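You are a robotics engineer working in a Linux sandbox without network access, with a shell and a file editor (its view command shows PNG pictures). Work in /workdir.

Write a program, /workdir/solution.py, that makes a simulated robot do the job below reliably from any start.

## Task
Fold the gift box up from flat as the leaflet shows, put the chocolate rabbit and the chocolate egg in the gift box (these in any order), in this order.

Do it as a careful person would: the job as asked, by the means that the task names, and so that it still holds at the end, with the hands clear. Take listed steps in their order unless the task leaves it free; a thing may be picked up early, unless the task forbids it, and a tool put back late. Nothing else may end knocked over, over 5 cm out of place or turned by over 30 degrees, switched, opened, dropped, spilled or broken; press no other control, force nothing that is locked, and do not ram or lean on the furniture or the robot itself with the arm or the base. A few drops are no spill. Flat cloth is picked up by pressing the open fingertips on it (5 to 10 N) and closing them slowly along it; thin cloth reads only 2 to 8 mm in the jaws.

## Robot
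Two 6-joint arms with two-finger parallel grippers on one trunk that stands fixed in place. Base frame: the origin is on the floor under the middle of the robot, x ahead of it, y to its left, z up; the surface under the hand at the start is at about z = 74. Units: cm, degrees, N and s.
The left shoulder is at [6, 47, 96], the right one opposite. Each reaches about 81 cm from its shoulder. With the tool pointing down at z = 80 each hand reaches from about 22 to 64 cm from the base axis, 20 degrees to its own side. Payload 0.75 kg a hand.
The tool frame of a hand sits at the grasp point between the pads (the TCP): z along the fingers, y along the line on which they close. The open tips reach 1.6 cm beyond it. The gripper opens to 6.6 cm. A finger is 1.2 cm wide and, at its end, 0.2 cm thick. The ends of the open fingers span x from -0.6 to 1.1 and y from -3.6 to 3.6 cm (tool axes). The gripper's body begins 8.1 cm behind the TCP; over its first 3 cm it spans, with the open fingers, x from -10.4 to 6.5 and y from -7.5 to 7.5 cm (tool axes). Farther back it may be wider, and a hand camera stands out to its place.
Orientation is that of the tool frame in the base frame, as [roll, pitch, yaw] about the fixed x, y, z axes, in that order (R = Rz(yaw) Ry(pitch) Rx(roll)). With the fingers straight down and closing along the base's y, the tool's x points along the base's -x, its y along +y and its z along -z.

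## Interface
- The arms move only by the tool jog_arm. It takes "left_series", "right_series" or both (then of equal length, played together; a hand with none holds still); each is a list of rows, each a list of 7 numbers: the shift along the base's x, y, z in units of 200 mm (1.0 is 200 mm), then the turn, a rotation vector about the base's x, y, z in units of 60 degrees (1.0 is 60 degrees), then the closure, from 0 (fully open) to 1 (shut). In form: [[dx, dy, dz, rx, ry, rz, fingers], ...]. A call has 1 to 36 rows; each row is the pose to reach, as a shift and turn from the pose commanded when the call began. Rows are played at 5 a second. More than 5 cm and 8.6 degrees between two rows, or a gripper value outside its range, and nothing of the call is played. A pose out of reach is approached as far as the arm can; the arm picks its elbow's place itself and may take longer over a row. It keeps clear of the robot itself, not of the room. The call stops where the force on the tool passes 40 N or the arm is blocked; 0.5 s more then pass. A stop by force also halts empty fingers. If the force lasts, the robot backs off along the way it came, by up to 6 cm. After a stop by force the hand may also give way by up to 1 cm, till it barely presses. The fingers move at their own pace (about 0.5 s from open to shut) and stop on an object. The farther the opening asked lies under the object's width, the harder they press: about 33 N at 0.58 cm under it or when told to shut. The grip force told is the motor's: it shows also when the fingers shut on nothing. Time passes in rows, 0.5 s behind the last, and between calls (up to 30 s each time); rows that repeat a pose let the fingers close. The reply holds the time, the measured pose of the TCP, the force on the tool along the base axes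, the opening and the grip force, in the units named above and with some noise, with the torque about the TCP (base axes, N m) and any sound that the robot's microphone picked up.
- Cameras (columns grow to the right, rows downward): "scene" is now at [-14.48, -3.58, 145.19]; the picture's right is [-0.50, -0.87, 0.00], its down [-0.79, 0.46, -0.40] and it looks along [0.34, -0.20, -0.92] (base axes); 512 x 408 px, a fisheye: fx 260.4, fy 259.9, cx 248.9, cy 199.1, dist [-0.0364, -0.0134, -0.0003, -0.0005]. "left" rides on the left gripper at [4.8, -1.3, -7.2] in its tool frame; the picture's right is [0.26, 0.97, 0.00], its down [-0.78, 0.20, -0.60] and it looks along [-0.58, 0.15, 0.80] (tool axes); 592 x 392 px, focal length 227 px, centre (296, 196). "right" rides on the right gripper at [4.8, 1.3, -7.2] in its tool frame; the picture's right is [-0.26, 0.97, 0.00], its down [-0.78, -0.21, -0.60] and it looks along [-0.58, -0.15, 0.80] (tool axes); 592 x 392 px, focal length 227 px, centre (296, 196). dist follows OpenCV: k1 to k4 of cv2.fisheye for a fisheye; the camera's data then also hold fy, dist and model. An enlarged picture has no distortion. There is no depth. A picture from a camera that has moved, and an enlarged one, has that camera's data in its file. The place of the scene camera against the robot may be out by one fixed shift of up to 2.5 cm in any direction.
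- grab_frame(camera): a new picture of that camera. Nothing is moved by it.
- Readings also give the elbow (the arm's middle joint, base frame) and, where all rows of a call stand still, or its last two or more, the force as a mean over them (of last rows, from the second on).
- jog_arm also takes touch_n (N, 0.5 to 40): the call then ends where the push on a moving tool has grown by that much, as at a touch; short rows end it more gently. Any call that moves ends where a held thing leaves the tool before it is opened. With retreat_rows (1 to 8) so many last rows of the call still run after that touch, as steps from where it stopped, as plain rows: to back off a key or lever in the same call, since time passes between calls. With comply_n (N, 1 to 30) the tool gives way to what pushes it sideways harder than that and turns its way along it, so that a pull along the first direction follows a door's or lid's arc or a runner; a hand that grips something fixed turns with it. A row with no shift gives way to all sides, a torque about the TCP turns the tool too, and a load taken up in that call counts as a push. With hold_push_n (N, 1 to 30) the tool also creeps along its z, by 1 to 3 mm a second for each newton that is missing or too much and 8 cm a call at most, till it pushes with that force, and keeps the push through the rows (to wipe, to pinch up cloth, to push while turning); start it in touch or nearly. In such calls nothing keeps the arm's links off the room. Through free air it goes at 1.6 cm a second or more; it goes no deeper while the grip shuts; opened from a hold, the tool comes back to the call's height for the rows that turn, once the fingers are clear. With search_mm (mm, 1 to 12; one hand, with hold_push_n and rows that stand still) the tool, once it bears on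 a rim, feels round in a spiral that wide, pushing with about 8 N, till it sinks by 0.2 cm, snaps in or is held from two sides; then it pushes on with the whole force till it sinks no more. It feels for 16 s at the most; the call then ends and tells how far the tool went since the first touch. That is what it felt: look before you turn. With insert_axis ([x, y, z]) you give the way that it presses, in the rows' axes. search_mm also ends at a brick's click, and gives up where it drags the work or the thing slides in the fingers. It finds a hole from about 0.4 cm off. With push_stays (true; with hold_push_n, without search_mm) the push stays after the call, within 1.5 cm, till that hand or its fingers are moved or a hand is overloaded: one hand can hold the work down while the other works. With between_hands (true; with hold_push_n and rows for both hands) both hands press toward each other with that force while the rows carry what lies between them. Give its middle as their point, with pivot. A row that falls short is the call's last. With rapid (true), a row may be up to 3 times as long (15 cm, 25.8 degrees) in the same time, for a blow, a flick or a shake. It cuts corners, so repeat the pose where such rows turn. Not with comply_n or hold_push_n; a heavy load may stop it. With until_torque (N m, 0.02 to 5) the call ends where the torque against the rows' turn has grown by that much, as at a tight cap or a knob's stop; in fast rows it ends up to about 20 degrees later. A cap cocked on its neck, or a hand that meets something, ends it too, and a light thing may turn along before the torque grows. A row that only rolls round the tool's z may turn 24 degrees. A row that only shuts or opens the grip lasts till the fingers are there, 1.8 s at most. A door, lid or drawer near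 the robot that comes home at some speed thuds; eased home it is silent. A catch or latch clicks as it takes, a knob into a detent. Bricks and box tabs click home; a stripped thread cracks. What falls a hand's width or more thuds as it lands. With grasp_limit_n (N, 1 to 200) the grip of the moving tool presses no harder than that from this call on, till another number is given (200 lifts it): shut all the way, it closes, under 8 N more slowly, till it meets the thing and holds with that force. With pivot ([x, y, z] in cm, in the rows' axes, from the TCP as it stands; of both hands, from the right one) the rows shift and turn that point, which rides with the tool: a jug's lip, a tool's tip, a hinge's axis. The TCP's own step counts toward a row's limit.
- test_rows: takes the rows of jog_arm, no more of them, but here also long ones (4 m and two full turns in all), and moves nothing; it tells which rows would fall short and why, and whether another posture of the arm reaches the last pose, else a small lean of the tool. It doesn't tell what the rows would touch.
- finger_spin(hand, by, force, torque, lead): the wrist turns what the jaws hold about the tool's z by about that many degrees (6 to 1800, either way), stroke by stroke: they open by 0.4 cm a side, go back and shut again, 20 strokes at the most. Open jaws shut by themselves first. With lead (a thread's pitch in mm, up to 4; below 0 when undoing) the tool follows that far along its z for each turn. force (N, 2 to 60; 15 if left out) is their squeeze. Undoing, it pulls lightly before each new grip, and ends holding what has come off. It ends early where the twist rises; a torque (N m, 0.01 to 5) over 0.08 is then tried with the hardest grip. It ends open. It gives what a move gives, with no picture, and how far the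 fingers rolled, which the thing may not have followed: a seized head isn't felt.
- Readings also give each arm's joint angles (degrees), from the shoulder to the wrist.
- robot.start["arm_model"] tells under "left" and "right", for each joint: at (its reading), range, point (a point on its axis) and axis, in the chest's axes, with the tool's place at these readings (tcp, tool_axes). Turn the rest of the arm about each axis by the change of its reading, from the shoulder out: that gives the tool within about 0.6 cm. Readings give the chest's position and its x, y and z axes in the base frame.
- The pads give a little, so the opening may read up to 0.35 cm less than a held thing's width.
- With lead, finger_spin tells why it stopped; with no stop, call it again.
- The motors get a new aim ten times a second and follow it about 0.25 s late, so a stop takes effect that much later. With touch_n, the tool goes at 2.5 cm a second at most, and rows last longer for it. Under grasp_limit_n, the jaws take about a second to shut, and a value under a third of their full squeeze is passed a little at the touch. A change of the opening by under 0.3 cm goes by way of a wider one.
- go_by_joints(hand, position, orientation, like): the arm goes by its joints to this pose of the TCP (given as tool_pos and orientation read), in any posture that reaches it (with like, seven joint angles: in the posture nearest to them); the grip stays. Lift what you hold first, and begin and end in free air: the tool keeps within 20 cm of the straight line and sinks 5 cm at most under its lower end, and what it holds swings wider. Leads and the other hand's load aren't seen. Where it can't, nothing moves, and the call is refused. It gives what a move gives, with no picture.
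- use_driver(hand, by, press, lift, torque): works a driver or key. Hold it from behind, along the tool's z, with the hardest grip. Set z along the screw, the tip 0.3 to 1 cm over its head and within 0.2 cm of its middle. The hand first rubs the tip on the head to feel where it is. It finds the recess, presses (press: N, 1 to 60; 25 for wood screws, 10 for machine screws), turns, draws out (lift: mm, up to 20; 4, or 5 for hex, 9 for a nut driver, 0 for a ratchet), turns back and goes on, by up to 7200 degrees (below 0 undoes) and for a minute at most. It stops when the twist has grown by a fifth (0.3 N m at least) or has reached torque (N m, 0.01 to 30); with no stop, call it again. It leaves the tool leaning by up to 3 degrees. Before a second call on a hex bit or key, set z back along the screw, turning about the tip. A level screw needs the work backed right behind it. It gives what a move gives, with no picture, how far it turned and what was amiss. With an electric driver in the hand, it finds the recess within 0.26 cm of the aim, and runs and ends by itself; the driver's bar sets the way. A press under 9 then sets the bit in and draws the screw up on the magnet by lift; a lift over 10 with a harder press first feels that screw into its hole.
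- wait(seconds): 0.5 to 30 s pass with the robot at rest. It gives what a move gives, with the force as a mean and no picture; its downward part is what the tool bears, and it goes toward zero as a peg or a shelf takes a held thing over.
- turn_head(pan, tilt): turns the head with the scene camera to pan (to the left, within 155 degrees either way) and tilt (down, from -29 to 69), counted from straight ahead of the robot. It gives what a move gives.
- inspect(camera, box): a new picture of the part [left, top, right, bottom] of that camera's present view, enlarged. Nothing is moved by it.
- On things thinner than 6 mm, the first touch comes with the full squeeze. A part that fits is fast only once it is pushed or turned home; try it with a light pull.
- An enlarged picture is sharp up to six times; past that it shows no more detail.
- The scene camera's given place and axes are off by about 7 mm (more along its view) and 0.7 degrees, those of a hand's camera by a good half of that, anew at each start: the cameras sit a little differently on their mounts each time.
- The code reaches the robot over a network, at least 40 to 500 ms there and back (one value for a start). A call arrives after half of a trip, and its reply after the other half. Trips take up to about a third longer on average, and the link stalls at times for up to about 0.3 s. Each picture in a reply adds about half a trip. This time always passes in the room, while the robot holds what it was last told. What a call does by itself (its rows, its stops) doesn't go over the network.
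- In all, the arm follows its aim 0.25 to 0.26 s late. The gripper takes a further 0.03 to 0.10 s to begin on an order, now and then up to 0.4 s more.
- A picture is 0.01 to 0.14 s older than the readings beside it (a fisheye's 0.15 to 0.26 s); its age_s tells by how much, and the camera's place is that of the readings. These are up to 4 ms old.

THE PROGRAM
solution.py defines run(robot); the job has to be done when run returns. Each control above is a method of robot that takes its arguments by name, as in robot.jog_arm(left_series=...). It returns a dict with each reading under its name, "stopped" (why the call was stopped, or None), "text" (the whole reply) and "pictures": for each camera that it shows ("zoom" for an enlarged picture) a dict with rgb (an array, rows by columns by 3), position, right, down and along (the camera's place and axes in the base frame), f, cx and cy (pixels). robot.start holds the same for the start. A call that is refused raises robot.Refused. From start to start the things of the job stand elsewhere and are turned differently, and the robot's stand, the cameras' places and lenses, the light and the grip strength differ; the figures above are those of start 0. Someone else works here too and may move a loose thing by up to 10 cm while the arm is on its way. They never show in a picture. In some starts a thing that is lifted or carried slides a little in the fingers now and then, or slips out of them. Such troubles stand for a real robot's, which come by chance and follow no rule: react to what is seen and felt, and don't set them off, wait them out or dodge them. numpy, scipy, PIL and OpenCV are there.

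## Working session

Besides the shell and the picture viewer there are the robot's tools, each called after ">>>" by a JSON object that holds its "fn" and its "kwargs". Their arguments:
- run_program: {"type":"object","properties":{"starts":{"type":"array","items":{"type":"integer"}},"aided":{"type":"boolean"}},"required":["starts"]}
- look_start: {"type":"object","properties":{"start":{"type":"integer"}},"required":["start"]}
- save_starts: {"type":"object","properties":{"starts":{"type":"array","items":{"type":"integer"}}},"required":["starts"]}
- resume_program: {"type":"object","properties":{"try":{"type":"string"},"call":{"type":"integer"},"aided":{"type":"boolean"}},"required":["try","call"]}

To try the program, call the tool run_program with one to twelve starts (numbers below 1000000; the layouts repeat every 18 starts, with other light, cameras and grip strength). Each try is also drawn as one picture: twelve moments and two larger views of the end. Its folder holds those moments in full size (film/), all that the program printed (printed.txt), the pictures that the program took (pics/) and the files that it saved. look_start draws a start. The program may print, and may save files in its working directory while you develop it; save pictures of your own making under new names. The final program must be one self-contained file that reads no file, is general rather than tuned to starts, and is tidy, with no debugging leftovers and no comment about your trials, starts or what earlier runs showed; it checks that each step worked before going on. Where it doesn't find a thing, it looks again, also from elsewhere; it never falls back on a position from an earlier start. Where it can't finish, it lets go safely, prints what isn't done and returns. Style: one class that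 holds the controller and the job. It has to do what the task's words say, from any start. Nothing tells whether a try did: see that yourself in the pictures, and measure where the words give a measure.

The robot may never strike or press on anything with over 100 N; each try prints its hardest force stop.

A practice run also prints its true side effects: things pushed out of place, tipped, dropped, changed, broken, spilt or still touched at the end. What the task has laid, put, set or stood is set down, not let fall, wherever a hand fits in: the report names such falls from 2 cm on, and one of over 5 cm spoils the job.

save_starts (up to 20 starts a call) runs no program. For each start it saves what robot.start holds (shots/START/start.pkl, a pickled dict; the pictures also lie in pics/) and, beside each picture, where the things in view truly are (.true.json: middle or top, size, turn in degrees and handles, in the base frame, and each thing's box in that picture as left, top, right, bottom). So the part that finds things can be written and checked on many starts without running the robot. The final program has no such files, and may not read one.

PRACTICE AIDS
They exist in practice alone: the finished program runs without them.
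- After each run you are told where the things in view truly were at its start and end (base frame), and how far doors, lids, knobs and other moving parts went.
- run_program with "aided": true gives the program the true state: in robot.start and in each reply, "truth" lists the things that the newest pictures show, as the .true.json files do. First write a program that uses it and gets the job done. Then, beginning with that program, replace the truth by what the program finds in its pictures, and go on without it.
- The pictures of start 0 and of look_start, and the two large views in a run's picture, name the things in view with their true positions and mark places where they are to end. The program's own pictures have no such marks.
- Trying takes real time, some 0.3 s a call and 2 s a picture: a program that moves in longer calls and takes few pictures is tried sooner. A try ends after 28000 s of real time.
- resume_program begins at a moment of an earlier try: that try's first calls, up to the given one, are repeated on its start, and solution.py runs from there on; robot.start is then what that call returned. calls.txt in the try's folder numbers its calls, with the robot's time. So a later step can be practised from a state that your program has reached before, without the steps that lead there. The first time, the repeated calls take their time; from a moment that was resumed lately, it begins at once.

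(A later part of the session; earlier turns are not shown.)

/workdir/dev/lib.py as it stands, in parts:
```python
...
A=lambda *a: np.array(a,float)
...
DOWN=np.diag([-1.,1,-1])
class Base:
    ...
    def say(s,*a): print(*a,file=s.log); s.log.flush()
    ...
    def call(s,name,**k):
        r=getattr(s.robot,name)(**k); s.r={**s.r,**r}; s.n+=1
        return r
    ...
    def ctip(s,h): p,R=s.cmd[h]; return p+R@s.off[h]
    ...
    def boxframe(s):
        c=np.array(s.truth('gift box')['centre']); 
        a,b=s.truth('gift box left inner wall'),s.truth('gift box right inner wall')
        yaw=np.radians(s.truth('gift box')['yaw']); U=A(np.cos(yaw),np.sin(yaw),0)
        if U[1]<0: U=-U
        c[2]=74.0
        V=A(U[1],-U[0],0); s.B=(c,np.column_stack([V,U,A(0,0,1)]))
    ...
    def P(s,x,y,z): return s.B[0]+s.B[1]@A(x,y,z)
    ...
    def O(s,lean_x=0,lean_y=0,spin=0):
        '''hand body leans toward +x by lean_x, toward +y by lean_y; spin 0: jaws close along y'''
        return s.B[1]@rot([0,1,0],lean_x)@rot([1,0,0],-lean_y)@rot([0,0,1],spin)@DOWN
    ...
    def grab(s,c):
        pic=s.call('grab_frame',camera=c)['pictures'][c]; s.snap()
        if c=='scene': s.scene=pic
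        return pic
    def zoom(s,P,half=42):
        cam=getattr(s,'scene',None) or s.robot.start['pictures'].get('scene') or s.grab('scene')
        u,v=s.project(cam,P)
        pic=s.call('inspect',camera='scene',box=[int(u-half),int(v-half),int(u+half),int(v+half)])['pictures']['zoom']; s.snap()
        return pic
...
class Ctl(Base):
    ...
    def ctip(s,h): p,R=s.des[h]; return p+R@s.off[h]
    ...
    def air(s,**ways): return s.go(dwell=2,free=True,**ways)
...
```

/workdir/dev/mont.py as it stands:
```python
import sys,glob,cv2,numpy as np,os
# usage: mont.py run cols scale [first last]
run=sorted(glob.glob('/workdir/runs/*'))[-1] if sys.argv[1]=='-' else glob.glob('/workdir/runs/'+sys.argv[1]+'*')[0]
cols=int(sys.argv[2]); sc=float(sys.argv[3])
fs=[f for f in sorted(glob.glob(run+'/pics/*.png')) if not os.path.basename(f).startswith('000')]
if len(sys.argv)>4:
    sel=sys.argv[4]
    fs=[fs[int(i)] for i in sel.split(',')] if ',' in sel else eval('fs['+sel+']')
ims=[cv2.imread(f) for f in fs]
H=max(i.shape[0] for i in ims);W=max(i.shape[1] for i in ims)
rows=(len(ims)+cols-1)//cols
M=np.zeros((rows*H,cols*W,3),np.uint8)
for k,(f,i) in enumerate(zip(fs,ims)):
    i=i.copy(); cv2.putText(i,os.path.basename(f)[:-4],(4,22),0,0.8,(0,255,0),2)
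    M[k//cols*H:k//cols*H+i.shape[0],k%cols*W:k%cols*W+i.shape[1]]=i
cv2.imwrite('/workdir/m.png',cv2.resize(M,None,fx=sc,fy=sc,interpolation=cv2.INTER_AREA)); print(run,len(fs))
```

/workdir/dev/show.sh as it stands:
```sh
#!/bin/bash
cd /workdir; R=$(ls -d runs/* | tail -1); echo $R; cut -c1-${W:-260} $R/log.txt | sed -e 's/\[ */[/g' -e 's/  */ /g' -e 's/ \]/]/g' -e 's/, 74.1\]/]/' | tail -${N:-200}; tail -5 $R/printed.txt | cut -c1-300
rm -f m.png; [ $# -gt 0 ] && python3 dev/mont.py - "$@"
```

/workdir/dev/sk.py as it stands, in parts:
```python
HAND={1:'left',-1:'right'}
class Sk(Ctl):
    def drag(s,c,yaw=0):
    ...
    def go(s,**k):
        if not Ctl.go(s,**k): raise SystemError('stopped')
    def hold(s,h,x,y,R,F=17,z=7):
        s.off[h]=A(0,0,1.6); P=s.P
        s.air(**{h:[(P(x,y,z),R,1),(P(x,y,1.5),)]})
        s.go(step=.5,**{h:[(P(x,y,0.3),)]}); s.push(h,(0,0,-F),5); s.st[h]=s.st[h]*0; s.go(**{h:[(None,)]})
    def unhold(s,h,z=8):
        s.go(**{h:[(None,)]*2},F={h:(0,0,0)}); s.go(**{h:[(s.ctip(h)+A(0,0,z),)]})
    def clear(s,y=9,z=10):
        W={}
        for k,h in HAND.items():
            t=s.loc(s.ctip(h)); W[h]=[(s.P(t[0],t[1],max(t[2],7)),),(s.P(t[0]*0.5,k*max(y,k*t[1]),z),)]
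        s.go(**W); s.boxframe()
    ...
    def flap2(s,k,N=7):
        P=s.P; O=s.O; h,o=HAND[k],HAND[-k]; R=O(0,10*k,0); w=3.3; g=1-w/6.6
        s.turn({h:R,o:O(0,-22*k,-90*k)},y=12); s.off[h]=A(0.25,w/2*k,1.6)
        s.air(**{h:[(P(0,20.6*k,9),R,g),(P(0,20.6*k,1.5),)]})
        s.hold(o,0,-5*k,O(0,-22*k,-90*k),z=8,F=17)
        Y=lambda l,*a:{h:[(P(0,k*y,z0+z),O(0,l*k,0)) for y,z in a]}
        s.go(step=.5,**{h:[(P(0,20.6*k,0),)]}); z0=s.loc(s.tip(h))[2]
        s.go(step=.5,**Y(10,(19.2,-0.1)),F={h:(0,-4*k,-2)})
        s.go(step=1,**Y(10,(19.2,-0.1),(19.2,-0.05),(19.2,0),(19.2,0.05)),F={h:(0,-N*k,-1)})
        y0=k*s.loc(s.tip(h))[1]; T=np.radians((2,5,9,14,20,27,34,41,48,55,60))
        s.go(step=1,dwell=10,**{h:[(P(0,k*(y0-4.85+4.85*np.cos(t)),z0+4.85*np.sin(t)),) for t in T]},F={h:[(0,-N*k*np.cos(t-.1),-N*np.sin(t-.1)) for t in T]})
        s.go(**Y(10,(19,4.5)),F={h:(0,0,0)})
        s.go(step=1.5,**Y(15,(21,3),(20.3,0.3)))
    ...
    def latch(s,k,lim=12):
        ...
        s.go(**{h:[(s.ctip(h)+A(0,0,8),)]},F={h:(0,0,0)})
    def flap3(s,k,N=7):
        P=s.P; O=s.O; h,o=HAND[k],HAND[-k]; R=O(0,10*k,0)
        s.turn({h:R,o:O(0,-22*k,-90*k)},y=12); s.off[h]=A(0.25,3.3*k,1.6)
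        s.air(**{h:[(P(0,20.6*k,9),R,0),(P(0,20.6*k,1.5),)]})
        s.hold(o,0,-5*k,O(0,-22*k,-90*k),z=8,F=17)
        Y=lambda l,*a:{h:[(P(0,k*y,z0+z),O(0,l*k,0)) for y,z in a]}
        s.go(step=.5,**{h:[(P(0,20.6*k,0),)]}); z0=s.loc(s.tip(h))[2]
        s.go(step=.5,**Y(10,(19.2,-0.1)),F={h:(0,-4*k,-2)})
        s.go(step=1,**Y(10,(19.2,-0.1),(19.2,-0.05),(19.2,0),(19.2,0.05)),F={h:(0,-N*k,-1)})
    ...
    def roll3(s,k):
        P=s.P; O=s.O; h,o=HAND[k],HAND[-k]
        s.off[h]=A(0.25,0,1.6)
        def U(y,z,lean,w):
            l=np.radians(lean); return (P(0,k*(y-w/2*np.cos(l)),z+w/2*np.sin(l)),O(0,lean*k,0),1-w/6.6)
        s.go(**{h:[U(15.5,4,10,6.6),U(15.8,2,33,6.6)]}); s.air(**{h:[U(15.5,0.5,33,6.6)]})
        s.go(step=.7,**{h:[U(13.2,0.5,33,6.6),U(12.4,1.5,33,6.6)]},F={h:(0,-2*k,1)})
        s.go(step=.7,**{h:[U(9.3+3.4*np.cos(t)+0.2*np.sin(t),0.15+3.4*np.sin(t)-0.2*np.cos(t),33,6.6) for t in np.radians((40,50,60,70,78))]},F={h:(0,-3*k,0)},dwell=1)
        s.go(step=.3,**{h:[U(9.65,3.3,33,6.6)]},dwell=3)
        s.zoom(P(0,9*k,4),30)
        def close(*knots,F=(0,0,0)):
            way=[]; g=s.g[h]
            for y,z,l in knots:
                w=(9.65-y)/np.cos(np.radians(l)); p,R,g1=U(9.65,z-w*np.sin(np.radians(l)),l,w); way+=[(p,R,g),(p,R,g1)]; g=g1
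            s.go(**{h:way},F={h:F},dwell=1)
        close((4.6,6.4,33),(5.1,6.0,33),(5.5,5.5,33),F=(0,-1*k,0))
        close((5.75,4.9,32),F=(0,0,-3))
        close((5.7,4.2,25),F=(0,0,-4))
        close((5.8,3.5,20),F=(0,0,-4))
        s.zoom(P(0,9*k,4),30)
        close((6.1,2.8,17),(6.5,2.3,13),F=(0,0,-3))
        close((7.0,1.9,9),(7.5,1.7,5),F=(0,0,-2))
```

View /workdir/m.png

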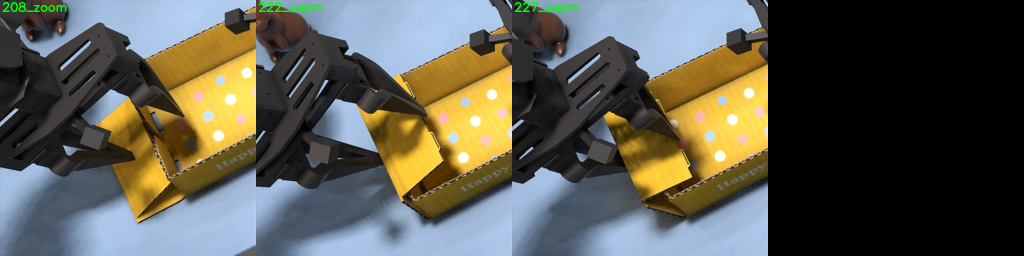

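```bash
cd /workdir; python3 - <<'E'
s=open('dev/sk.py').read()
a=s.index("        s.go(**{h:[U(15.5,4,10,6.6)")
s=s[:a]+'''        s.go(**{h:[U(15.5,4,10,6.6),U(15.8,2,38,6.6)]}); s.air(**{h:[U(15.5,0.5,38,6.6)]})
        s.go(step=.7,**{h:[U(13.2,0.5,38,6.6),U(12.4,1.5,38,6.6)]},F={h:(0,-2*k,1)})
        s.go(step=.7,**{h:[U(9.3+r*np.cos(t)+0.2*np.sin(t),0.15+r*np.sin(t)-0.2*np.cos(t),38,6.6) for t,r in zip(np.radians((40,50,60,70,78)),(3.5,3.6,3.7,3.8,3.9))]},F={h:(0,-3*k,0)},dwell=1)
        s.go(step=.3,**{h:[U(9.65,4.0,40,6.6)]},dwell=3)
        def close(*knots,F=(0,0,0)):
            way=[]; g=s.g[h]
            for y,z,l in knots:
                w=(9.65-y)/np.cos(np.radians(l)); p,R,g1=U(9.65,z-w*np.sin(np.radians(l)),l,w); way+=[(p,R,g),(p,R,g1)]; g=g1
            s.go(**{h:way},F={h:F},dwell=1)
        close((5.1,7.8,40),(5.6,7.4,40),(6.1,7.0,40),(6.5,6.6,40),F=(0,-2*k,0))
        s.zoom(P(0,9*k,4),30)
        close((6.5,6.1,40),(6.5,5.6,40),F=(0,-1*k,-2))
        close((6.4,5.1,38),F=(0,0,-4))
        close((6.1,4.5,31),F=(0,0,-4))
        close((5.9,3.8,23),F=(0,0,-4))
        s.zoom(P(0,9*k,4),30)
        close((6.1,3.0,19),(6.5,2.4,14),F=(0,0,-3))
        close((7.0,1.9,9),(7.5,1.7,5),F=(0,0,-2))
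'''
open('dev/sk.py','w').write(s)
E
cat > dev/e7.py <<'E'
def run(robot):
    s=Sk(robot,('061',177)); s.boxframe(); P=s.P; O=s.O
    try:
        s.roll3(1); s.latch(1)
    except SystemError as e: s.say('ERR',e)
E
cat dev/lib.py dev/sk.py dev/e7.py > solution.py; sed -n 175,180p runs/061_start0/calls.txt | cut -c1-150
```

```text
175 422.7 s jog_arm
176 424.0 s jog_arm
177 426.8 s jog_arm
178 429.5 s jog_arm
179 431.0 s jog_arm
180 433.2 s jog_arm
```

>>> {"fn": "resume_program", "kwargs": {"try": "061_start0", "call": 177, "aided": true}}

```text
start 0: the program ran to its end; ended at 476 s after 23 calls; force stops 0; side effects: favour is still touched; favour left side is still touched; favour left inner is still touched; picture: runs/062_start0/film.png
truly, at the start (base frame, cm): gift box middle [39.7, -4.1, 74.1], turned -96.0 degrees; chocolate rabbit middle [58.6, 19.6, 77.9], turned 77.0 degrees; gift box inside top [40.1, -4.1, 74.3], turned -96.0 degrees; chocolate egg middle [34.7, -43.0, 75.5], turned 110.0 degrees; gift box left front ear middle [32.5, 8.4, 74.1], turned to 0.0 degrees (shut 90.0, open 0.0); gift box left wall top middle [41.2, 10.3, 74.1], turned to 0.0 degrees (shut 90.0, open 0.0); gift box left outer wall middle [40.9, 7.6, 74.1], turned to 0.0 degrees (shut 90.0, open 0.0); gift box left inner wall middle [41.5, 13.0, 74.1], turned to 0.0 degrees (shut 90.0, open 0.0); gift box right inner wall middle [37.8, -21.1, 74.1], turned to 0.0 degrees (shut 90.0, open 0.0); gift box right wall top middle [38.1, -18.5, 74.1], turned to 0.0 degrees (shut 90.0, open 0.0); gift box front wall middle [31.1, -3.2, 74.1], turned to 0.0 degrees (shut 90.0, open 0.0); gift box right back ear middle [46.8, -16.6, 74.1], turned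 to 0.0 degrees (shut 90.0, open 0.0); gift box left back ear middle [49.3, 6.7, 74.1], turned to 0.0 degrees (shut 90.0, open 0.0); gift box right outer wall middle [38.4, -15.7, 74.1], turned to 0.0 degrees (shut 90.0, open 0.0); gift box right front ear middle [30.0, -14.8, 74.1], turned to 0.0 degrees (shut 90.0, open 0.0); gift box back wall middle [48.2, -5.0, 74.1], turned to -0.0 degrees (shut 90.0, open 0.0)
truly, at the end (base frame, cm): gift box middle [37.6, 4.2, 74.1], turned -88.0 degrees; chocolate rabbit middle [58.6, 19.6, 77.9], turned 77.0 degrees; gift box inside top [38.0, 4.2, 74.3], turned -88.0 degrees; chocolate egg middle [34.7, -43.0, 75.5], turned 110.0 degrees; gift box left wall top middle [37.2, 13.3, 78.9], turned to 97.9 degrees (shut 90.0, open 0.0); gift box left inner wall middle [37.3, 11.7, 76.9], turned to 50.9 degrees (shut 90.0, open 0.0); gift box left outer wall middle [37.2, 13.6, 76.6], turned to 88.4 degrees (shut 90.0, open 0.0); gift box left front ear middle [33.6, 13.1, 76.6], turned to 89.4 degrees (shut 90.0, open 0.0); gift box right front ear middle [34.4, -5.1, 76.6], turned to 86.6 degrees (shut 90.0, open 0.0); gift box right back ear middle [41.8, -5.5, 76.6], turned to 71.8 degrees (shut 90.0, open 0.0); gift box right outer wall middle [38.1, -7.5, 74.2], turned to 0.2 degrees (shut 90.0, open 0.0); gift box front wall middle [31.3, 3.9, 76.6], turned to 86.1 degrees (shut 90.0, open 0.0); gift box back wall middle [43.9, 4.5, 76.6], turned to 86.0 degrees (shut 90.0, open 0.0); gift box right wall top middle [38.2, -10.3, 74.2], turned to 0.5 degrees (shut 90.0, open 0.0); gift box right inner wall middle [38.3, -12.9, 74.2], turned to -0.0 degrees (shut 90.0, open 0.0); leaflet middle [69.3, -11.6, 87.3],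 turned -99.0 degrees
truly, parts that move: gift box left front ear turns from 90 (shut) to 0 (open) degrees: 0 at the start, 0 to 92.7 on the way, 89.4 at the end; gift box left wall top turns from 90 (shut) to 0 (open) degrees: 0 at the start, 0 to 140.3 on the way, 97.9 at the end; gift box left outer wall turns from 90 (shut) to 0 (open) degrees: 0 at the start, 0 to 88.9 on the way, 88.4 at the end; gift box left inner wall turns from 90 (shut) to 0 (open) degrees: 0 at the start, 0 to 60.4 on the way, 50.9 at the end; gift box right inner wall turns from 90 (shut) to 0 (open) degrees: 0 at the start, 0 to 0 on the way, -0 at the end; gift box right wall top turns from 90 (shut) to 0 (open) degrees: 0 at the start, 0 to 0.6 on the way, 0.5 at the end; gift box front wall turns from 90 (shut) to 0 (open) degrees: 0 at the start, 0 to 86.3 on the way, 86.1 at the end; gift box right back ear turns from 90 (shut) to 0 (open) degrees: 0 at the start, 0 to 71.8 on the way, 71.8 at the end
```

```bash
cd /workdir; W=170 dev/show.sh 4 0.5
```

```text
runs/062_start0
#178 l [0. 13.3 3.9] e[0. 0.1 -0.2] F[2. -2. 4.] w6.6 box[37.5, 4.2]-87.0,0 BW=80 FW=83 LFE=87 LIW=7 LOW=18 LWT=70
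#179 l [0. 12.9 2.4] e[0. 0. -0.1] F[-8. 7. 8.] w6.6 
#180 l [0. 9.8 3.7] e[0. -0. 0.2] F[-2. 4. -11.] w6.6 LOW=34
#181 l [0. 7.7 5.9] e[0. -0. -0.1] F[-1. 3. -13.] w6.6 LOW=76
#182 l [0. 7. 6.2] e[0. -0.1 0.1] F[-8. 8. 6.] w6.6 LFE=89 LOW=88
#183 l [0. 8.1 5.3] e[0. 0. 0.] F[3. -1. 6.] w4.1 LOW=86
#185 l [0.1 8.2 4.1] e[0.1 0.1 -0.2] F[3. -1. 4.] w4.1 LIW=14 LOW=82 LWT=80
#186 l [0.1 8. 3.8] e[0.1 0. -0.1] F[-9. 9. 10.] w4.2 LIW=20 LOW=84
#187 l [0.1 7.8 3.4] e[0.1 -0. -0.1] F[-4. 4. 9.] w4.2 BW=83 LIW=27 LOW=89
#188 l [-0.1 7.9 2.8] e[-0.1 0.1 -0.2] F[-10. 10. 5.] w4.2 BW=85 FW=85 LIW=24 LOW=87 LWT=95
#190 l [-0.1 8. 2.] e[-0.1 -0.1 -0.] F[-10. 11. 6.] w3.2 LIW=41 LWT=99
#191 l [-0.1 8.4 1.7] e[-0.1 -0.2 0.1] F[-3. 3. 8.] w2.2 LIW=60 LOW=89
#192 l [-0.1 8.4 1.6] e[-0.1 -0.5 0.8] F[-12. 12. 14.] w2.1 
#193 l [-0.1 8.3 1.7] e[-0.1 -0.6 0.9] F[-6. 7. -2.] w2.5 LIW=57
#194 l [-0.1 8.3 2.4] e[-0.1 -0.4 0.4] F[1. -2. -5.] w2.4 LIW=53
#195 l [0.1 8.5 2.2] e[0.1 -0.4 1.4] F[1. -4. 22.] w1.9 LIW=60
#196 l [0.1 8.3 2.2] e[0.1 -0.6 1.4] F[-5. 3. -1.] w2.4 box[37.6, 4.2]-87.0,0 LIW=55
#197 l [0.1 8.3 2.6] e[0.1 -0.4 0.6] F[-1. -0. -6.] w2.4 LIW=51
#198 l [0.3 8.5 2.4] e[0.3 -0.4 1.6] F[-2. -0. 24.] w1.9 box[37.6, 4.2]-88.0,0 LIW=60
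#199 l [0.3 8.4 2.4] e[0.3 -0.5 1.6] F[4. -6. -0.] w2.3 LIW=55
#200 l [0.2 8.4 2.7] e[0.2 -0.3 0.7] F[6. -7. -5.] w2.3 LIW=51
ERR no click
/workdir/runs/062_start0 2
```

```bash
cd /workdir; python3 - <<'E'
s=open('dev/sk.py').read()
a=s.index("        close((6.1,3.0,19),(6.5,2.4,14)")
s=s[:a]+'''        close((6.1,3.0,17),(6.3,2.2,10),F=(0,0,-2))
        close((6.3,1.3,4),(6.3,0.75,0),F=(0,0,0))
    def latch3(s,k):
        P=s.P; O=s.O; h=HAND[k]
        for y,w in ((8.3,2.3),(8.65,1.5),(9.0,0)):
            s.go(**{h:[(P(0,y*k,0.75),),(None,None,1-w/6.6)]},dwell=2)
        s.go(**{h:[(None,None,0.65)]*3})
        s.go(**{h:[(s.ctip(h)+A(0,0,8),)]},F={h:(0,0,0)})
'''
open('dev/sk.py','w').write(s)
E
cat > dev/e7.py <<'E'
def run(robot):
    s=Sk(robot,('061',177)); s.boxframe(); P=s.P; O=s.O
    try:
        s.roll3(1); s.latch3(1)
        s.unhold('right',8); s.clear(); s.flap3(-1); s.roll3(-1); s.latch3(-1); s.unhold('left',8); s.zoom(P(0,0,2))
    except SystemError as e: s.say('ERR',e)
E
cat dev/lib.py dev/sk.py dev/e7.py > solution.py
```

```text
(no output)
```

>>> {"fn": "resume_program", "kwargs": {"try": "061_start0", "call": 177, "aided": true}}

```text
start 0: the program ran to its end; ended at 572 s after 71 calls; force stops 0; side effects: none; picture: runs/063_start0/film.png
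truly, at the start (base frame, cm): gift box middle [39.7, -4.1, 74.1], turned -96.0 degrees; chocolate rabbit middle [58.6, 19.6, 77.9], turned 77.0 degrees; gift box inside top [40.1, -4.1, 74.3], turned -96.0 degrees; chocolate egg middle [34.7, -43.0, 75.5], turned 110.0 degrees; gift box left front ear middle [32.5, 8.4, 74.1], turned to 0.0 degrees (shut 90.0, open 0.0); gift box left wall top middle [41.2, 10.3, 74.1], turned to 0.0 degrees (shut 90.0, open 0.0); gift box left outer wall middle [40.9, 7.6, 74.1], turned to 0.0 degrees (shut 90.0, open 0.0); gift box left inner wall middle [41.5, 13.0, 74.1], turned to 0.0 degrees (shut 90.0, open 0.0); gift box right inner wall middle [37.8, -21.1, 74.1], turned to 0.0 degrees (shut 90.0, open 0.0); gift box right wall top middle [38.1, -18.5, 74.1], turned to 0.0 degrees (shut 90.0, open 0.0); gift box front wall middle [31.1, -3.2, 74.1], turned to 0.0 degrees (shut 90.0, open 0.0); gift box right back ear middle [46.8, -16.6, 74.1], turned to 0.0 degrees (shut 90.0, open 0.0); gift box left back ear middle [49.3, 6.7, 74.1], turned to 0.0 degrees (shut 90.0, open 0.0); gift box right outer wall middle [38.4, -15.7, 74.1], turned to 0.0 degrees (shut 90.0, open 0.0); gift box right front ear middle [30.0, -14.8, 74.1], turned to 0.0 degrees (shut 90.0, open 0.0); gift box back wall middle [48.2, -5.0, 74.1], turned to -0.0 degrees (shut 90.0, open 0.0)
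truly, at the end (base frame, cm): gift box middle [37.5, 5.1, 74.1], turned -87.0 degrees; chocolate rabbit middle [58.6, 19.6, 77.9], turned 77.0 degrees; gift box inside top [37.9, 5.2, 74.3], turned -87.0 degrees; chocolate egg middle [34.7, -43.0, 75.5], turned 110.0 degrees; gift box left wall top middle [37.1, 14.2, 79.0], turned to 89.9 degrees (shut 90.0, open 0.0); gift box left inner wall middle [37.1, 13.8, 76.6], turned to 89.2 degrees (shut 90.0, open 0.0); gift box right back ear middle [41.7, -4.1, 76.7], turned to 81.1 degrees (shut 90.0, open 0.0); gift box left outer wall middle [37.1, 14.5, 76.6], turned to 89.3 degrees (shut 90.0, open 0.0); gift box right front ear middle [34.2, -4.5, 76.7], turned to 79.9 degrees (shut 90.0, open 0.0); gift box left back ear middle [40.8, 14.3, 76.7], turned to 89.5 degrees (shut 90.0, open 0.0); gift box left front ear middle [33.4, 14.0, 76.7], turned to 89.5 degrees (shut 90.0, open 0.0); gift box right outer wall middle [38.1, -6.6, 74.1], turned to 0.0 degrees (shut 90.0, open 0.0); gift box back wall middle [43.9, 5.4, 76.6], turned to 84.8 degrees (shut 90.0, open 0.0); gift box front wall middle [31.2, 4.8, 76.6], turned to 84.6 degrees (shut 90.0, open 0.0); gift box right wall top middle [38.2, -9.3, 74.2], turned to 5.4 degrees (shut 90.0, open 0.0); gift box right inner wall middle [38.3, -12.0, 74.4], turned to -1.5 degrees (shut 90.0, open 0.0)
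truly, parts that move: gift box left front ear turns from 90 (shut) to 0 (open) degrees: 0 at the start, 0 to 92.2 on the way, 89.5 at the end; gift box left wall top turns from 90 (shut) to 0 (open) degrees: 0 at the start, 0 to 98.6 on the way, 89.9 at the end; gift box left outer wall turns from 90 (shut) to 0 (open) degrees: 0 at the start, 0 to 89.9 on the way, 89.3 at the end; gift box left inner wall turns from 90 (shut) to 0 (open) degrees: 0 at the start, 0 to 108.7 on the way, 89.2 at the end; gift box right inner wall turns from 90 (shut) to 0 (open) degrees: 0 at the start, -2.5 to 14.3 on the way, -1.5 at the end; gift box right wall top turns from 90 (shut) to 0 (open) degrees: 0 at the start, 0 to 24.1 on the way, 5.4 at the end; gift box front wall turns from 90 (shut) to 0 (open) degrees: 0 at the start, 0 to 86.4 on the way, 84.6 at the end; gift box right back ear turns from 90 (shut) to 0 (open) degrees: 0 at the start, 0 to 81.2 on the way, 81.1 at the end
```

```bash
cd /workdir; W=170 dev/show.sh 4 0.5 | tail -n +8 | grep -E "=|ERR|STOP|gap|lick|slip"
```

```text
#185 l [0.1 8.2 4.2] e[0.1 0.2 -0.1] F[3. -1. 7.] w4.2 LIW=12 LOW=81 LWT=80
#186 l [0. 8.1 3.8] e[0. 0. -0.] F[-6. 7. 10.] w4.2 LBE=92 LIW=18 LOW=85
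#187 l [0. 7.8 3.4] e[0. -0. -0.1] F[-6. 5. 7.] w4.2 BW=84 LBE=99 LFE=92 LIW=27 LOW=90
#188 l [-0.1 7.9 2.9] e[-0.1 0.1 -0.1] F[-9. 9. 7.] w4.2 BW=86 FW=85 LBE=90 LFE=89 LIW=24 LOW=87 LWT=94
#190 l [-0.1 7.9 1.9] e[-0.1 -0.1 0.] F[-10. 12. 5.] w3.5 LIW=41 LOW=89 LWT=98
#191 l [0. 7.7 1.1] e[0. -0.3 0.4] F[-9. 12. 5.] w3.5 LIW=48
#192 l [0.1 8.2 1.1] e[0.1 -0.1 0.3] F[12. -16. -7.] w2.4 box[37.6, 4.2]-87.0,0 LIW=60
#193 l [0.1 8.5 1.2] e[0.1 -0.2 0.5] F[8. -13. -7.] w1.7 BW=85 LIW=89 LWT=79
#194 l [0.1 8.9 1.3] e[0.1 -0.1 0.5] F[9. -12. -4.] w0.8 LIW=109 LWT=71
#195 l [0.1 8.9 1.3] e[0.1 -0.1 0.5] F[-4. 4. -1.] w2.3 LIW=98 LWT=82 heard: click, click
#205 l [-0.1 4.8 0.6] e[-0.1 -0.2 0.3] F[-1. -1. 18.] w0.0 box[37.6, 4.4, 74.8]-87.0,4 LIW=95 LWT=84
#206 r [0.1 -20.7 0.1] e[0.1 -0.1 0.1] F[2. 2. 8.] w6.6 box[37.6, 4.4, 74.7]-87.0,3 ROW=-6
#207 r [0.1 -18.9 0.1] e[0.1 0.3 0.1] F[-12. -13. 5.] w6.6 box[37.5, 4.6, 74.5]-87.0,2 LIW=92 LWT=88 ROW=-2
#208 r [0.1 -18.7 0.3] e[0.1 0.5 0.2] F[1. -3. -9.] w6.6 box[37.5, 4.7, 74.4]-87.0,2 ROW=2
#209 r [0.1 -16.5 4.2] e[0.1 0.4 0.2] F[-5. -9. -5.] w6.6 box[37.5, 5.0]-87.0,0 LIW=90 LWT=90 RIW=14 ROW=12 RWT=24
#210 r [0.2 -19.3 4.4] e[0.2 -0. 0.3] F[14. 13. -6.] w6.6 RIW=0 ROW=-0 RWT=7
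#228 r [0.1 -12.9 2.6] e[0.1 0. 0.1] F[-12. -9. 10.] w6.6 RIW=-2 RWT=2
#229 r [-0.1 -9.5 4.] e[-0.1 0.3 0.4] F[-0. -1. -8.] w6.6 RWT=5
#240 r [-0.2 -7.8 0.8] e[-0.2 0.1 0.1] F[-16. -20. 3.] w3.5 RBE=76
#241 r [0.1 -8.3 0.8] e[0.1 -0. 0.1] F[16. 20. -7.] w2.2 RBE=81
#243 r [0. -9. 0.8] e[0. 0. 0.] F[15. 19. -2.] w0.2 RFE=80
```

```bash
cd /workdir
python3 - <<'E'
s=open('dev/sk.py').read()
a=s.index('def flap3')
s=s[:a]+s[a:].replace("s.hold(o,0,-5*k,","s.hold(o,0,-3.3*k,")
open('dev/sk.py','w').write(s)
E
cat > dev/e7.py <<'E'
def run(robot):
    s=Sk(robot,('063',196)); s.boxframe(); P=s.P; O=s.O
    try:
        s.unhold('right',8); s.clear(); s.flap3(-1); s.roll3(-1); s.latch3(-1); s.unhold('left',8); s.zoom(P(0,0,2))
    except SystemError as e: s.say('ERR',e)
E
cat dev/lib.py dev/sk.py dev/e7.py > solution.py
```

```text
(no output)
```

>>> {"fn": "resume_program", "kwargs": {"try": "063_start0", "call": 196, "aided": true}}

```text
start 0: the program ran to its end; ended at 574 s after 52 calls; force stops 0; side effects: none; picture: runs/064_start0/film.png
truly, at the start (base frame, cm): gift box middle [39.7, -4.1, 74.1], turned -96.0 degrees; chocolate rabbit middle [58.6, 19.6, 77.9], turned 77.0 degrees; gift box inside top [40.1, -4.1, 74.3], turned -96.0 degrees; chocolate egg middle [34.7, -43.0, 75.5], turned 110.0 degrees; gift box left front ear middle [32.5, 8.4, 74.1], turned to 0.0 degrees (shut 90.0, open 0.0); gift box left wall top middle [41.2, 10.3, 74.1], turned to 0.0 degrees (shut 90.0, open 0.0); gift box left outer wall middle [40.9, 7.6, 74.1], turned to 0.0 degrees (shut 90.0, open 0.0); gift box left inner wall middle [41.5, 13.0, 74.1], turned to 0.0 degrees (shut 90.0, open 0.0); gift box right inner wall middle [37.8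, -21.1, 74.1], turned to 0.0 degrees (shut 90.0, open 0.0); gift box right wall top middle [38.1, -18.5, 74.1], turned to 0.0 degrees (shut 90.0, open 0.0); gift box front wall middle [31.1, -3.2, 74.1], turned to 0.0 degrees (shut 90.0, open 0.0); gift box right back ear middle [46.8, -16.6, 74.1], turned to 0.0 degrees (shut 90.0, open 0.0); gift box left back ear middle [49.3, 6.7, 74.1], turned to 0.0 degrees (shut 90.0, open 0.0); gift box right outer wall middle [38.4, -15.7, 74.1], turned to 0.0 degrees (shut 90.0, open 0.0); gift box right front ear middle [30.0, -14.8, 74.1], turned to 0.0 degrees (shut 90.0, open 0.0); gift box back wall middle [48.2, -5.0, 74.1], turned to -0.0 degrees (shut 90.0, open 0.0)
truly, at the end (base frame, cm): gift box middle [37.8, 4.3, 74.1], turned -86.0 degrees; chocolate rabbit middle [58.6, 19.6, 77.9], turned 77.0 degrees; gift box inside top [38.2, 4.4, 74.3], turned -86.0 degrees; chocolate egg middle [34.7, -43.0, 75.5], turned 110.0 degrees; gift box right wall top middle [38.4, -4.7, 79.0], turned to 83.3 degrees (shut 90.0, open 0.0); gift box left wall top middle [37.2, 13.3, 79.0], turned to 82.6 degrees (shut 90.0, open 0.0); gift box right inner wall middle [38.3, -4.3, 76.7], turned to 95.8 degrees (shut 90.0, open 0.0); gift box right outer wall middle [38.4, -5.0, 76.6], turned to 89.4 degrees (shut 90.0, open 0.0); gift box left inner wall middle [37.2, 13.0, 76.7], turned to 96.5 degrees (shut 90.0, open 0.0); gift box right front ear middle [34.8, -4.9, 76.6], turned to 89.5 degrees (shut 90.0, open 0.0); gift box left outer wall middle [37.2, 13.7, 76.6], turned to 89.4 degrees (shut 90.0, open 0.0); gift box left front ear middle [33.6, 13.1, 76.6], turned to 89.5 degrees (shut 90.0, open 0.0); gift box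 left back ear middle [40.7, 13.6, 76.5], turned to 89.5 degrees (shut 90.0, open 0.0); gift box front wall middle [31.5, 3.9, 76.6], turned to 86.7 degrees (shut 90.0, open 0.0); gift box back wall middle [44.0, 4.7, 76.6], turned to 87.5 degrees (shut 90.0, open 0.0); leaflet middle [69.3, -11.6, 87.3], turned -99.0 degrees
truly, parts that move: gift box left front ear turns from 90 (shut) to 0 (open) degrees: 0 at the start, 0 to 92.2 on the way, 89.5 at the end; gift box left wall top turns from 90 (shut) to 0 (open) degrees: 0 at the start, 0 to 98.7 on the way, 82.6 at the end; gift box left outer wall turns from 90 (shut) to 0 (open) degrees: 0 at the start, 0 to 89.9 on the way, 89.4 at the end; gift box left inner wall turns from 90 (shut) to 0 (open) degrees: 0 at the start, 0 to 109.3 on the way, 96.5 at the end; gift box right inner wall turns from 90 (shut) to 0 (open) degrees: 0 at the start, 0 to 108 on the way, 95.8 at the end; gift box right wall top turns from 90 (shut) to 0 (open) degrees: 0 at the start, 0 to 145.9 on the way, 83.3 at the end; gift box front wall turns from 90 (shut) to 0 (open) degrees: 0 at the start, 0 to 86.7 on the way, 86.7 at the end; gift box right back ear turns from 90 (shut) to 0 (open) degrees: 0 at the start, 0 to 102 on the way, 89.5 at the end
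```

```bash
cd /workdir; W=170 dev/show.sh 3 0.6 | grep -E "=|ERR|STOP|gap|lick|slip"
```

```text
#197 r [-0. -4.9 0.6] e[0.1 0. 0.3] F[-10. -9. -1.] w0.0 box[37.5, 4.3]-87.0,0 BW=84 FW=84 LBE=90 LFE=90 LIW=97 LOW=89 LWT=82 RBE=72 RFE=87
#209 r [0.1 -17.3 4.1] e[0.1 0.4 0.2] F[1. -2. -6.] w6.6 box[37.7, 4.2]-87.0,0 RIW=18 ROW=6 RWT=32
#210 r [0.2 -19.2 4.3] e[0.2 0.1 0.3] F[13. 14. -6.] w6.6 RIW=5 ROW=0 RWT=13
#212 r [0. -18.5 1.8] e[0. -0. 0.1] F[-4. -6. -8.] w6.6 RIW=10 RWT=21
#213 r [0.2 -16.6 3.5] e[0.2 0. 0.1] F[-13. -17. 4.] w6.6 RIW=18 ROW=9 RWT=33
#214 r [0.2 -14.2 3.8] e[0.2 0.1 0.3] F[-14. -19. 4.] w6.6 RWT=68
#215 r [0.1 -12.7 3.1] e[0.1 -0.1 -0.1] F[-9. -13. 5.] w6.6 RIW=16 ROW=3 RWT=106
#216 r [0.2 -12. 2.7] e[0.2 -0.1 0.] F[9. 6. -5.] w6.6 RBE=81 RWT=123
#217 r [0.2 -11.4 1.7] e[0.2 -0.1 -0.2] F[-12. -16. 5.] w6.6 RBE=94 RFE=94 ROW=-0 RWT=144
#218 r [0.2 -11.3 1.6] e[0.2 -0. -0.2] F[-6. -9. 5.] w6.6 RIW=13 RWT=146
#220 r [0.1 -15.8 3.8] e[0.1 0.2 0.3] F[15. 13. -6.] w6.6 box[37.7, 4.3]-87.0,0 RBE=91 RFE=90 RIW=7 RWT=87
#223 r [0.2 -14.1 2.3] e[0.2 0. 0.1] F[-10. -12. 2.] w0.2 RIW=5
#224 r [0.1 -12.2 5.4] e[0.1 0.1 0.2] F[-16. -23. -2.] w0.2 ROW=43 RWT=63
#225 r [0.2 -13.2 4.3] e[0.2 0.1 0.2] F[17. 21. -7.] w0.2 ROW=26 RWT=72
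#226 r [0.1 -13.3 4.4] e[0.1 0. 0.2] F[13. 17. -5.] w5.3 ROW=19
#229 r [-0.1 -9.7 3.7] e[-0.1 0.1 0.2] F[-3. -5. -9.] w6.6 ROW=34
#230 r [-0.2 -7.8 5.6] e[-0.2 -0.1 -0.3] F[-8. -9. -5.] w6.6 ROW=75
#231 r [-0.2 -7.1 6.] e[-0.2 0.1 -0.1] F[-12. -12. 3.] w6.6 ROW=88
#234 r [0.2 -8.2 4.] e[0.2 -0.2 -0.2] F[1. -1. 5.] w4.2 RIW=8 ROW=82 RWT=92
#235 r [0.1 -8.1 3.8] e[0.1 -0.1 0.] F[-9. -10. 8.] w4.2 RBE=94 RFE=92 RIW=13 ROW=84 RWT=89
#236 r [0. -7.8 3.7] e[0. 0.1 0.2] F[-10. -10. 8.] w4.2 BW=86 RBE=102 RFE=101 RIW=16 ROW=90 RWT=87
#237 r [0.1 -7.6 3.4] e[0.1 0.2 0.4] F[-13. -14. 9.] w4.2 FW=86 RIW=25 RWT=85
#239 r [-0.2 -7.8 2.] e[-0.2 0.2 0.1] F[-15. -16. 5.] w3.4 RBE=92 RFE=91 RIW=41 RWT=99
 hand gap 0.4
#240 r [0. -7.8 1.1] e[0. 0.2 0.4] F[-9. -13. 5.] w3.4 RIW=49
 hand gap 0.7
#241 r [0.2 -8.2 1.1] e[0.2 0.1 0.3] F[13. 18. -0.] w2.5 box[37.7, 4.3]-86.0,0 RBE=89 RIW=61
#242 r [0.2 -8.6 1.2] e[0.2 0.1 0.5] F[14. 19. -0.] w1.8 RIW=90 RWT=78
#243 r [0.2 -8.9 1.3] e[0.2 0.1 0.6] F[7. 9. -6.] w0.9 box[37.7, 4.4]-86.0,0 RIW=108 RWT=72
#244 r [0.3 -8.9 1.3] e[0.3 0.1 0.6] F[14. 16. -4.] w2.4 RIW=96 RWT=83 heard: click, click
```

```bash
cd /workdir
cp dev/sk.py dev/sk_064.py; ls shots/0 shots/0/*; python3 - <<'E'
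import json,glob
for i in range(18):
    f=sorted(glob.glob(f'shots/{i}/**/*scene*.true.json',recursive=True))
    T=json.load(open(f[0]))
    T=T if isinstance(T,list) else T.get('things',T)
    if i==0: print([t for t in T if 'choc' in t['name'] or t['name'] in('gift box','leaflet')])
    print(i,[(t['name'][-6:],t.get('centre'),t.get('size'),t.get('yaw')) for t in T if 'choc' in t['name'] or t['name'] in('gift box','leaflet')])
E
```

```text
shots/0/start.pkl

shots/0:
pics
start.pkl

shots/0/pics:
000_left.json
000_left.png
000_left.true.json
000_right.json
000_right.png
000_right.true.json
000_scene.json
000_scene.png
000_scene.true.json
[{'name': 'gift box', 'centre': [39.7, -4.1, 74.1], 'size': [18.6, 12.3, 0.3], 'yaw': -96.0, 'tilt': 0, 'foot_top_z': [74.0, 74.3], 'box': [139, 137, 200, 185]}, {'name': 'chocolate rabbit', 'centre': [58.6, 19.6, 77.9], 'size': [5.0, 6.3, 7.8], 'yaw': 77.0, 'tilt': 0, 'foot_top_z': [74.0, 81.8], 'box': [87, 137, 105, 160]}, {'name': 'chocolate egg', 'centre': [34.7, -43.0, 75.5], 'size': [6.8, 4.8, 3.0], 'yaw': 110.0, 'tilt': 0, 'foot_top_z': [74.0, 77.0], 'box': [266, 114, 282, 130]}]
0 [('ft box', [39.7, -4.1, 74.1], [18.6, 12.3, 0.3], -96.0), ('rabbit', [58.6, 19.6, 77.9], [5.0, 6.3, 7.8], 77.0), ('te egg', [34.7, -43.0, 75.5], [6.8, 4.8, 3.0], 110.0)]
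1 [('ft box', [39.6, 1.8, 74.1], [18.6, 12.3, 0.3], 60.0), ('rabbit', [37.4, 25.4, 77.9], [5.0, 6.3, 7.8], 37.0), ('te egg', [33.3, -31.7, 75.5], [6.8, 4.8, 3.0], 71.0)]
2 [('ft box', [33.8, 4.1, 74.1], [18.6, 12.3, 0.3], 114.0), ('rabbit', [46.3, 24.8, 77.9], [5.0, 6.3, 7.8], -32.0), ('te egg', [31.7, -37.2, 75.5], [6.8, 4.8, 3.0], -152.0)]
3 [('ft box', [45.9, 3.8, 74.1], [18.6, 12.3, 0.3], -70.0), ('rabbit', [54.0, 38.2, 77.9], [5.0, 6.3, 7.8], -67.0), ('te egg', [36.2, -21.5, 75.5], [6.8, 4.8, 3.0], -137.0)]
4 [('ft box', [32.4, -12.6, 74.1], [18.6, 12.3, 0.3], -84.0), ('rabbit', [29.6, 19.2, 77.9], [5.0, 6.3, 7.8], 104.0), ('te egg', [32.8, -35.3, 75.5], [6.8, 4.8, 3.0], -23.0), ('eaflet', [57.3, -1.2, 87.3], [42.0, 19.3, 26.5], -92.0)]
5 [('ft box', [41.2, -9.0, 74.1], [18.6, 12.3, 0.3], 87.0), ('rabbit', [46.2, 23.3, 77.9], [5.0, 6.3, 7.8], 114.0), ('te egg', [31.0, -27.6, 75.5], [6.8, 4.8, 3.0], 93.0)]
6 [('ft box', [45.7, -3.2, 74.1], [18.6, 12.3, 0.3], -76.0), ('rabbit', [53.3, 25.8, 77.9], [5.0, 6.3, 7.8], 38.0), ('te egg', [43.3, -30.4, 75.5], [6.8, 4.8, 3.0], -151.0)]
7 [('ft box', [37.8, 1.4, 74.1], [18.6, 12.3, 0.3], -105.0), ('rabbit', [35.1, 25.2, 77.9], [5.0, 6.3, 7.8], 94.0), ('te egg', [36.0, -30.3, 75.5], [6.8, 4.8, 3.0], -23.0)]
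8 [('ft box', [36.4, -4.1, 74.1], [18.6, 12.3, 0.3], 53.0), ('rabbit', [59.9, 17.3, 77.9], [5.0, 6.3, 7.8], -30.0), ('te egg', [49.3, -38.0, 75.5], [6.8, 4.8, 3.0], -99.0)]
9 [('ft box', [39.5, -16.0, 74.1], [18.6, 12.3, 0.3], 85.0), ('rabbit', [39.0, 18.4, 77.9], [5.0, 6.3, 7.8], 144.0), ('te egg', [59.6, -42.6, 75.5], [6.8, 4.8, 3.0], -170.0)]
10 [('ft box', [38.2, -5.5, 74.1], [18.6, 12.3, 0.3], -82.0), ('rabbit', [43.1, 25.9, 77.9], [5.0, 6.3, 7.8], 82.0), ('te egg', [37.1, -33.2, 75.5], [6.8, 4.8, 3.0], 15.0)]
11 [('ft box', [36.3, -4.0, 74.1], [18.6, 12.3, 0.3], 93.0), ('rabbit', [30.2, 28.7, 77.9], [5.0, 6.3, 7.8], -92.0), ('te egg', [33.7, -31.8, 75.5], [6.8, 4.8, 3.0], -149.0)]
12 [('ft box', [31.0, -7.8, 74.1], [18.6, 12.3, 0.3], 45.0), ('rabbit', [37.8, 23.1, 77.9], [5.0, 6.3, 7.8], -14.0), ('te egg', [22.0, -33.0, 75.5], [6.8, 4.8, 3.0], -137.0), ('eaflet', [58.1, 6.2, 87.3], [42.0, 19.3, 26.5], -82.0)]
13 [('ft box', [38.3, -1.2, 74.1], [18.6, 12.3, 0.3], -69.0), ('rabbit', [45.8, 30.7, 77.9], [5.0, 6.3, 7.8], -167.0), ('te egg', [47.4, -25.8, 75.5], [6.8, 4.8, 3.0], 107.0), ('eaflet', [62.2, 8.0, 87.3], [42.0, 19.3, 26.5], -91.0)]
14 [('ft box', [43.8, -4.4, 74.1], [18.6, 12.3, 0.3], 83.0), ('rabbit', [27.4, 16.7, 77.9], [5.0, 6.3, 7.8], 79.0), ('te egg', [37.5, -36.8, 75.5], [6.8, 4.8, 3.0], -167.0)]
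15 [('ft box', [39.2, -5.1, 74.1], [18.6, 12.3, 0.3], -104.0), ('rabbit', [32.7, 19.0, 77.9], [5.0, 6.3, 7.8], 143.0), ('te egg', [31.1, -34.5, 75.5], [6.8, 4.8, 3.0], 109.0)]
16 [('ft box', [30.4, -0.4, 74.1], [18.6, 12.3, 0.3], -113.0), ('rabbit', [38.9, 23.1, 77.9], [5.0, 6.3, 7.8], -56.0), ('te egg', [47.8, -29.1, 75.5], [6.8, 4.8, 3.0], 99.0)]
17 [('ft box', [36.3, 0.4, 74.1], [18.6, 12.3, 0.3], -71.0), ('rabbit', [39.2, 32.3, 77.9], [5.0, 6.3, 7.8], 11.0), ('te egg', [33.7, -41.1, 75.5], [6.8, 4.8, 3.0], 172.0), ('eaflet', [60.9, -16.0, 87.3], [42.0, 19.3, 26.5], -88.0)]
```

```bash
cd /workdir; python3 - <<'E'
import cv2,glob,numpy as np
ims=[cv2.imread(sorted(glob.glob(f'shots/{i}/**/*scene.png',recursive=True))[0]) for i in range(18)]
ims=[cv2.resize(i,(340,271),interpolation=cv2.INTER_AREA) for i in ims]
cv2.imwrite('m.png',np.vstack([np.hstack(ims[r*6:r*6+6]) for r in range(3)]))
E
```

```text
(no output)
```

View /workdir/m.png

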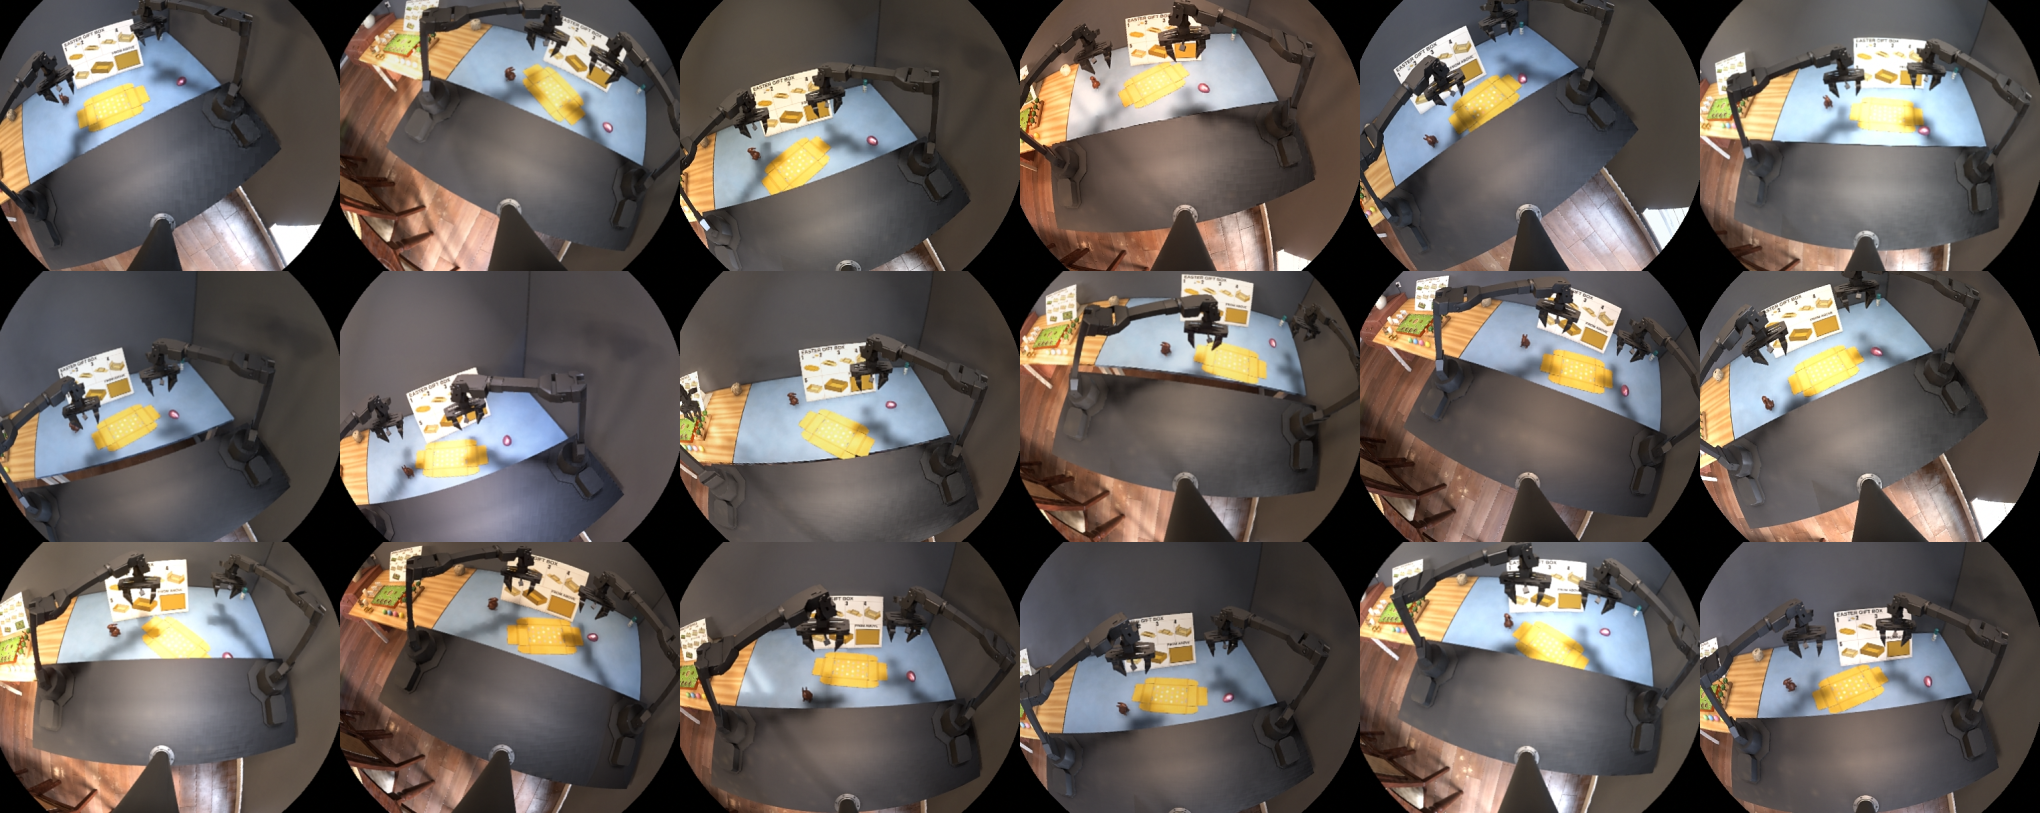

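```bash
cd /workdir; cat > dev/e9.py <<'E'
def run(robot):
    s=Sk(robot); P=s.P; O=s.O; D=[]
    def keep(tag,pic): D.append((tag,pic,{k:v for k,v in s.r.items() if k!='pictures'})); pickle.dump(D,open('cal.pkl','wb'))
    try:
        s.go(**{h:[(s.ctip(h)+A(0,0,4),),(A(35,38*k,102),DOWN)] for k,h in HAND.items()},step=4)
        s.call('turn_head',pan=0,tilt=55); keep('scene',s.grab('scene')); s.boxframe()
        keep('zoom',s.zoom(P(0,0,0),75)); keep('zoom',s.zoom(P(0,9,0),42))
        s.drag((37,4))
        s.go(**{h:[(P(0,22*k,14),DOWN)] for k,h in HAND.items()},step=4)
        keep('zoom',s.zoom(P(0,0,0),75))
        for k,h in HAND.items():
            for tag,p,R in (('flap',(0,20.6,6),(0,10,0)),('pinch',(0,9,6),(0,0,0)),('roll',(0,8,6),(0,38,0)),('ear1',(9.3,12.8,6),(0,15,90)),('ear2',(-9.3,12.8,6),(0,15,90)),('view',(0,-1,8),(0,22,90)),('mid',(0,8,8),(0,22,0)),('hook',(12,2,6),(10,25,-90))):
                s.air(**{h:[(P(p[0]*k,p[1]*k,p[2]),O(R[0]*k,R[1]*k,R[2]*k),0)]},step=4,turn=7.5); keep(h+' '+tag,s.grab(h))
            s.go(**{h:[(P(0,22*k,14),DOWN)]},step=4,turn=7.5)
    except SystemError as e: s.say('ERR',e)
E
cat dev/lib.py dev/sk.py dev/e9.py > solution.py
```

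```text
(no output)
```

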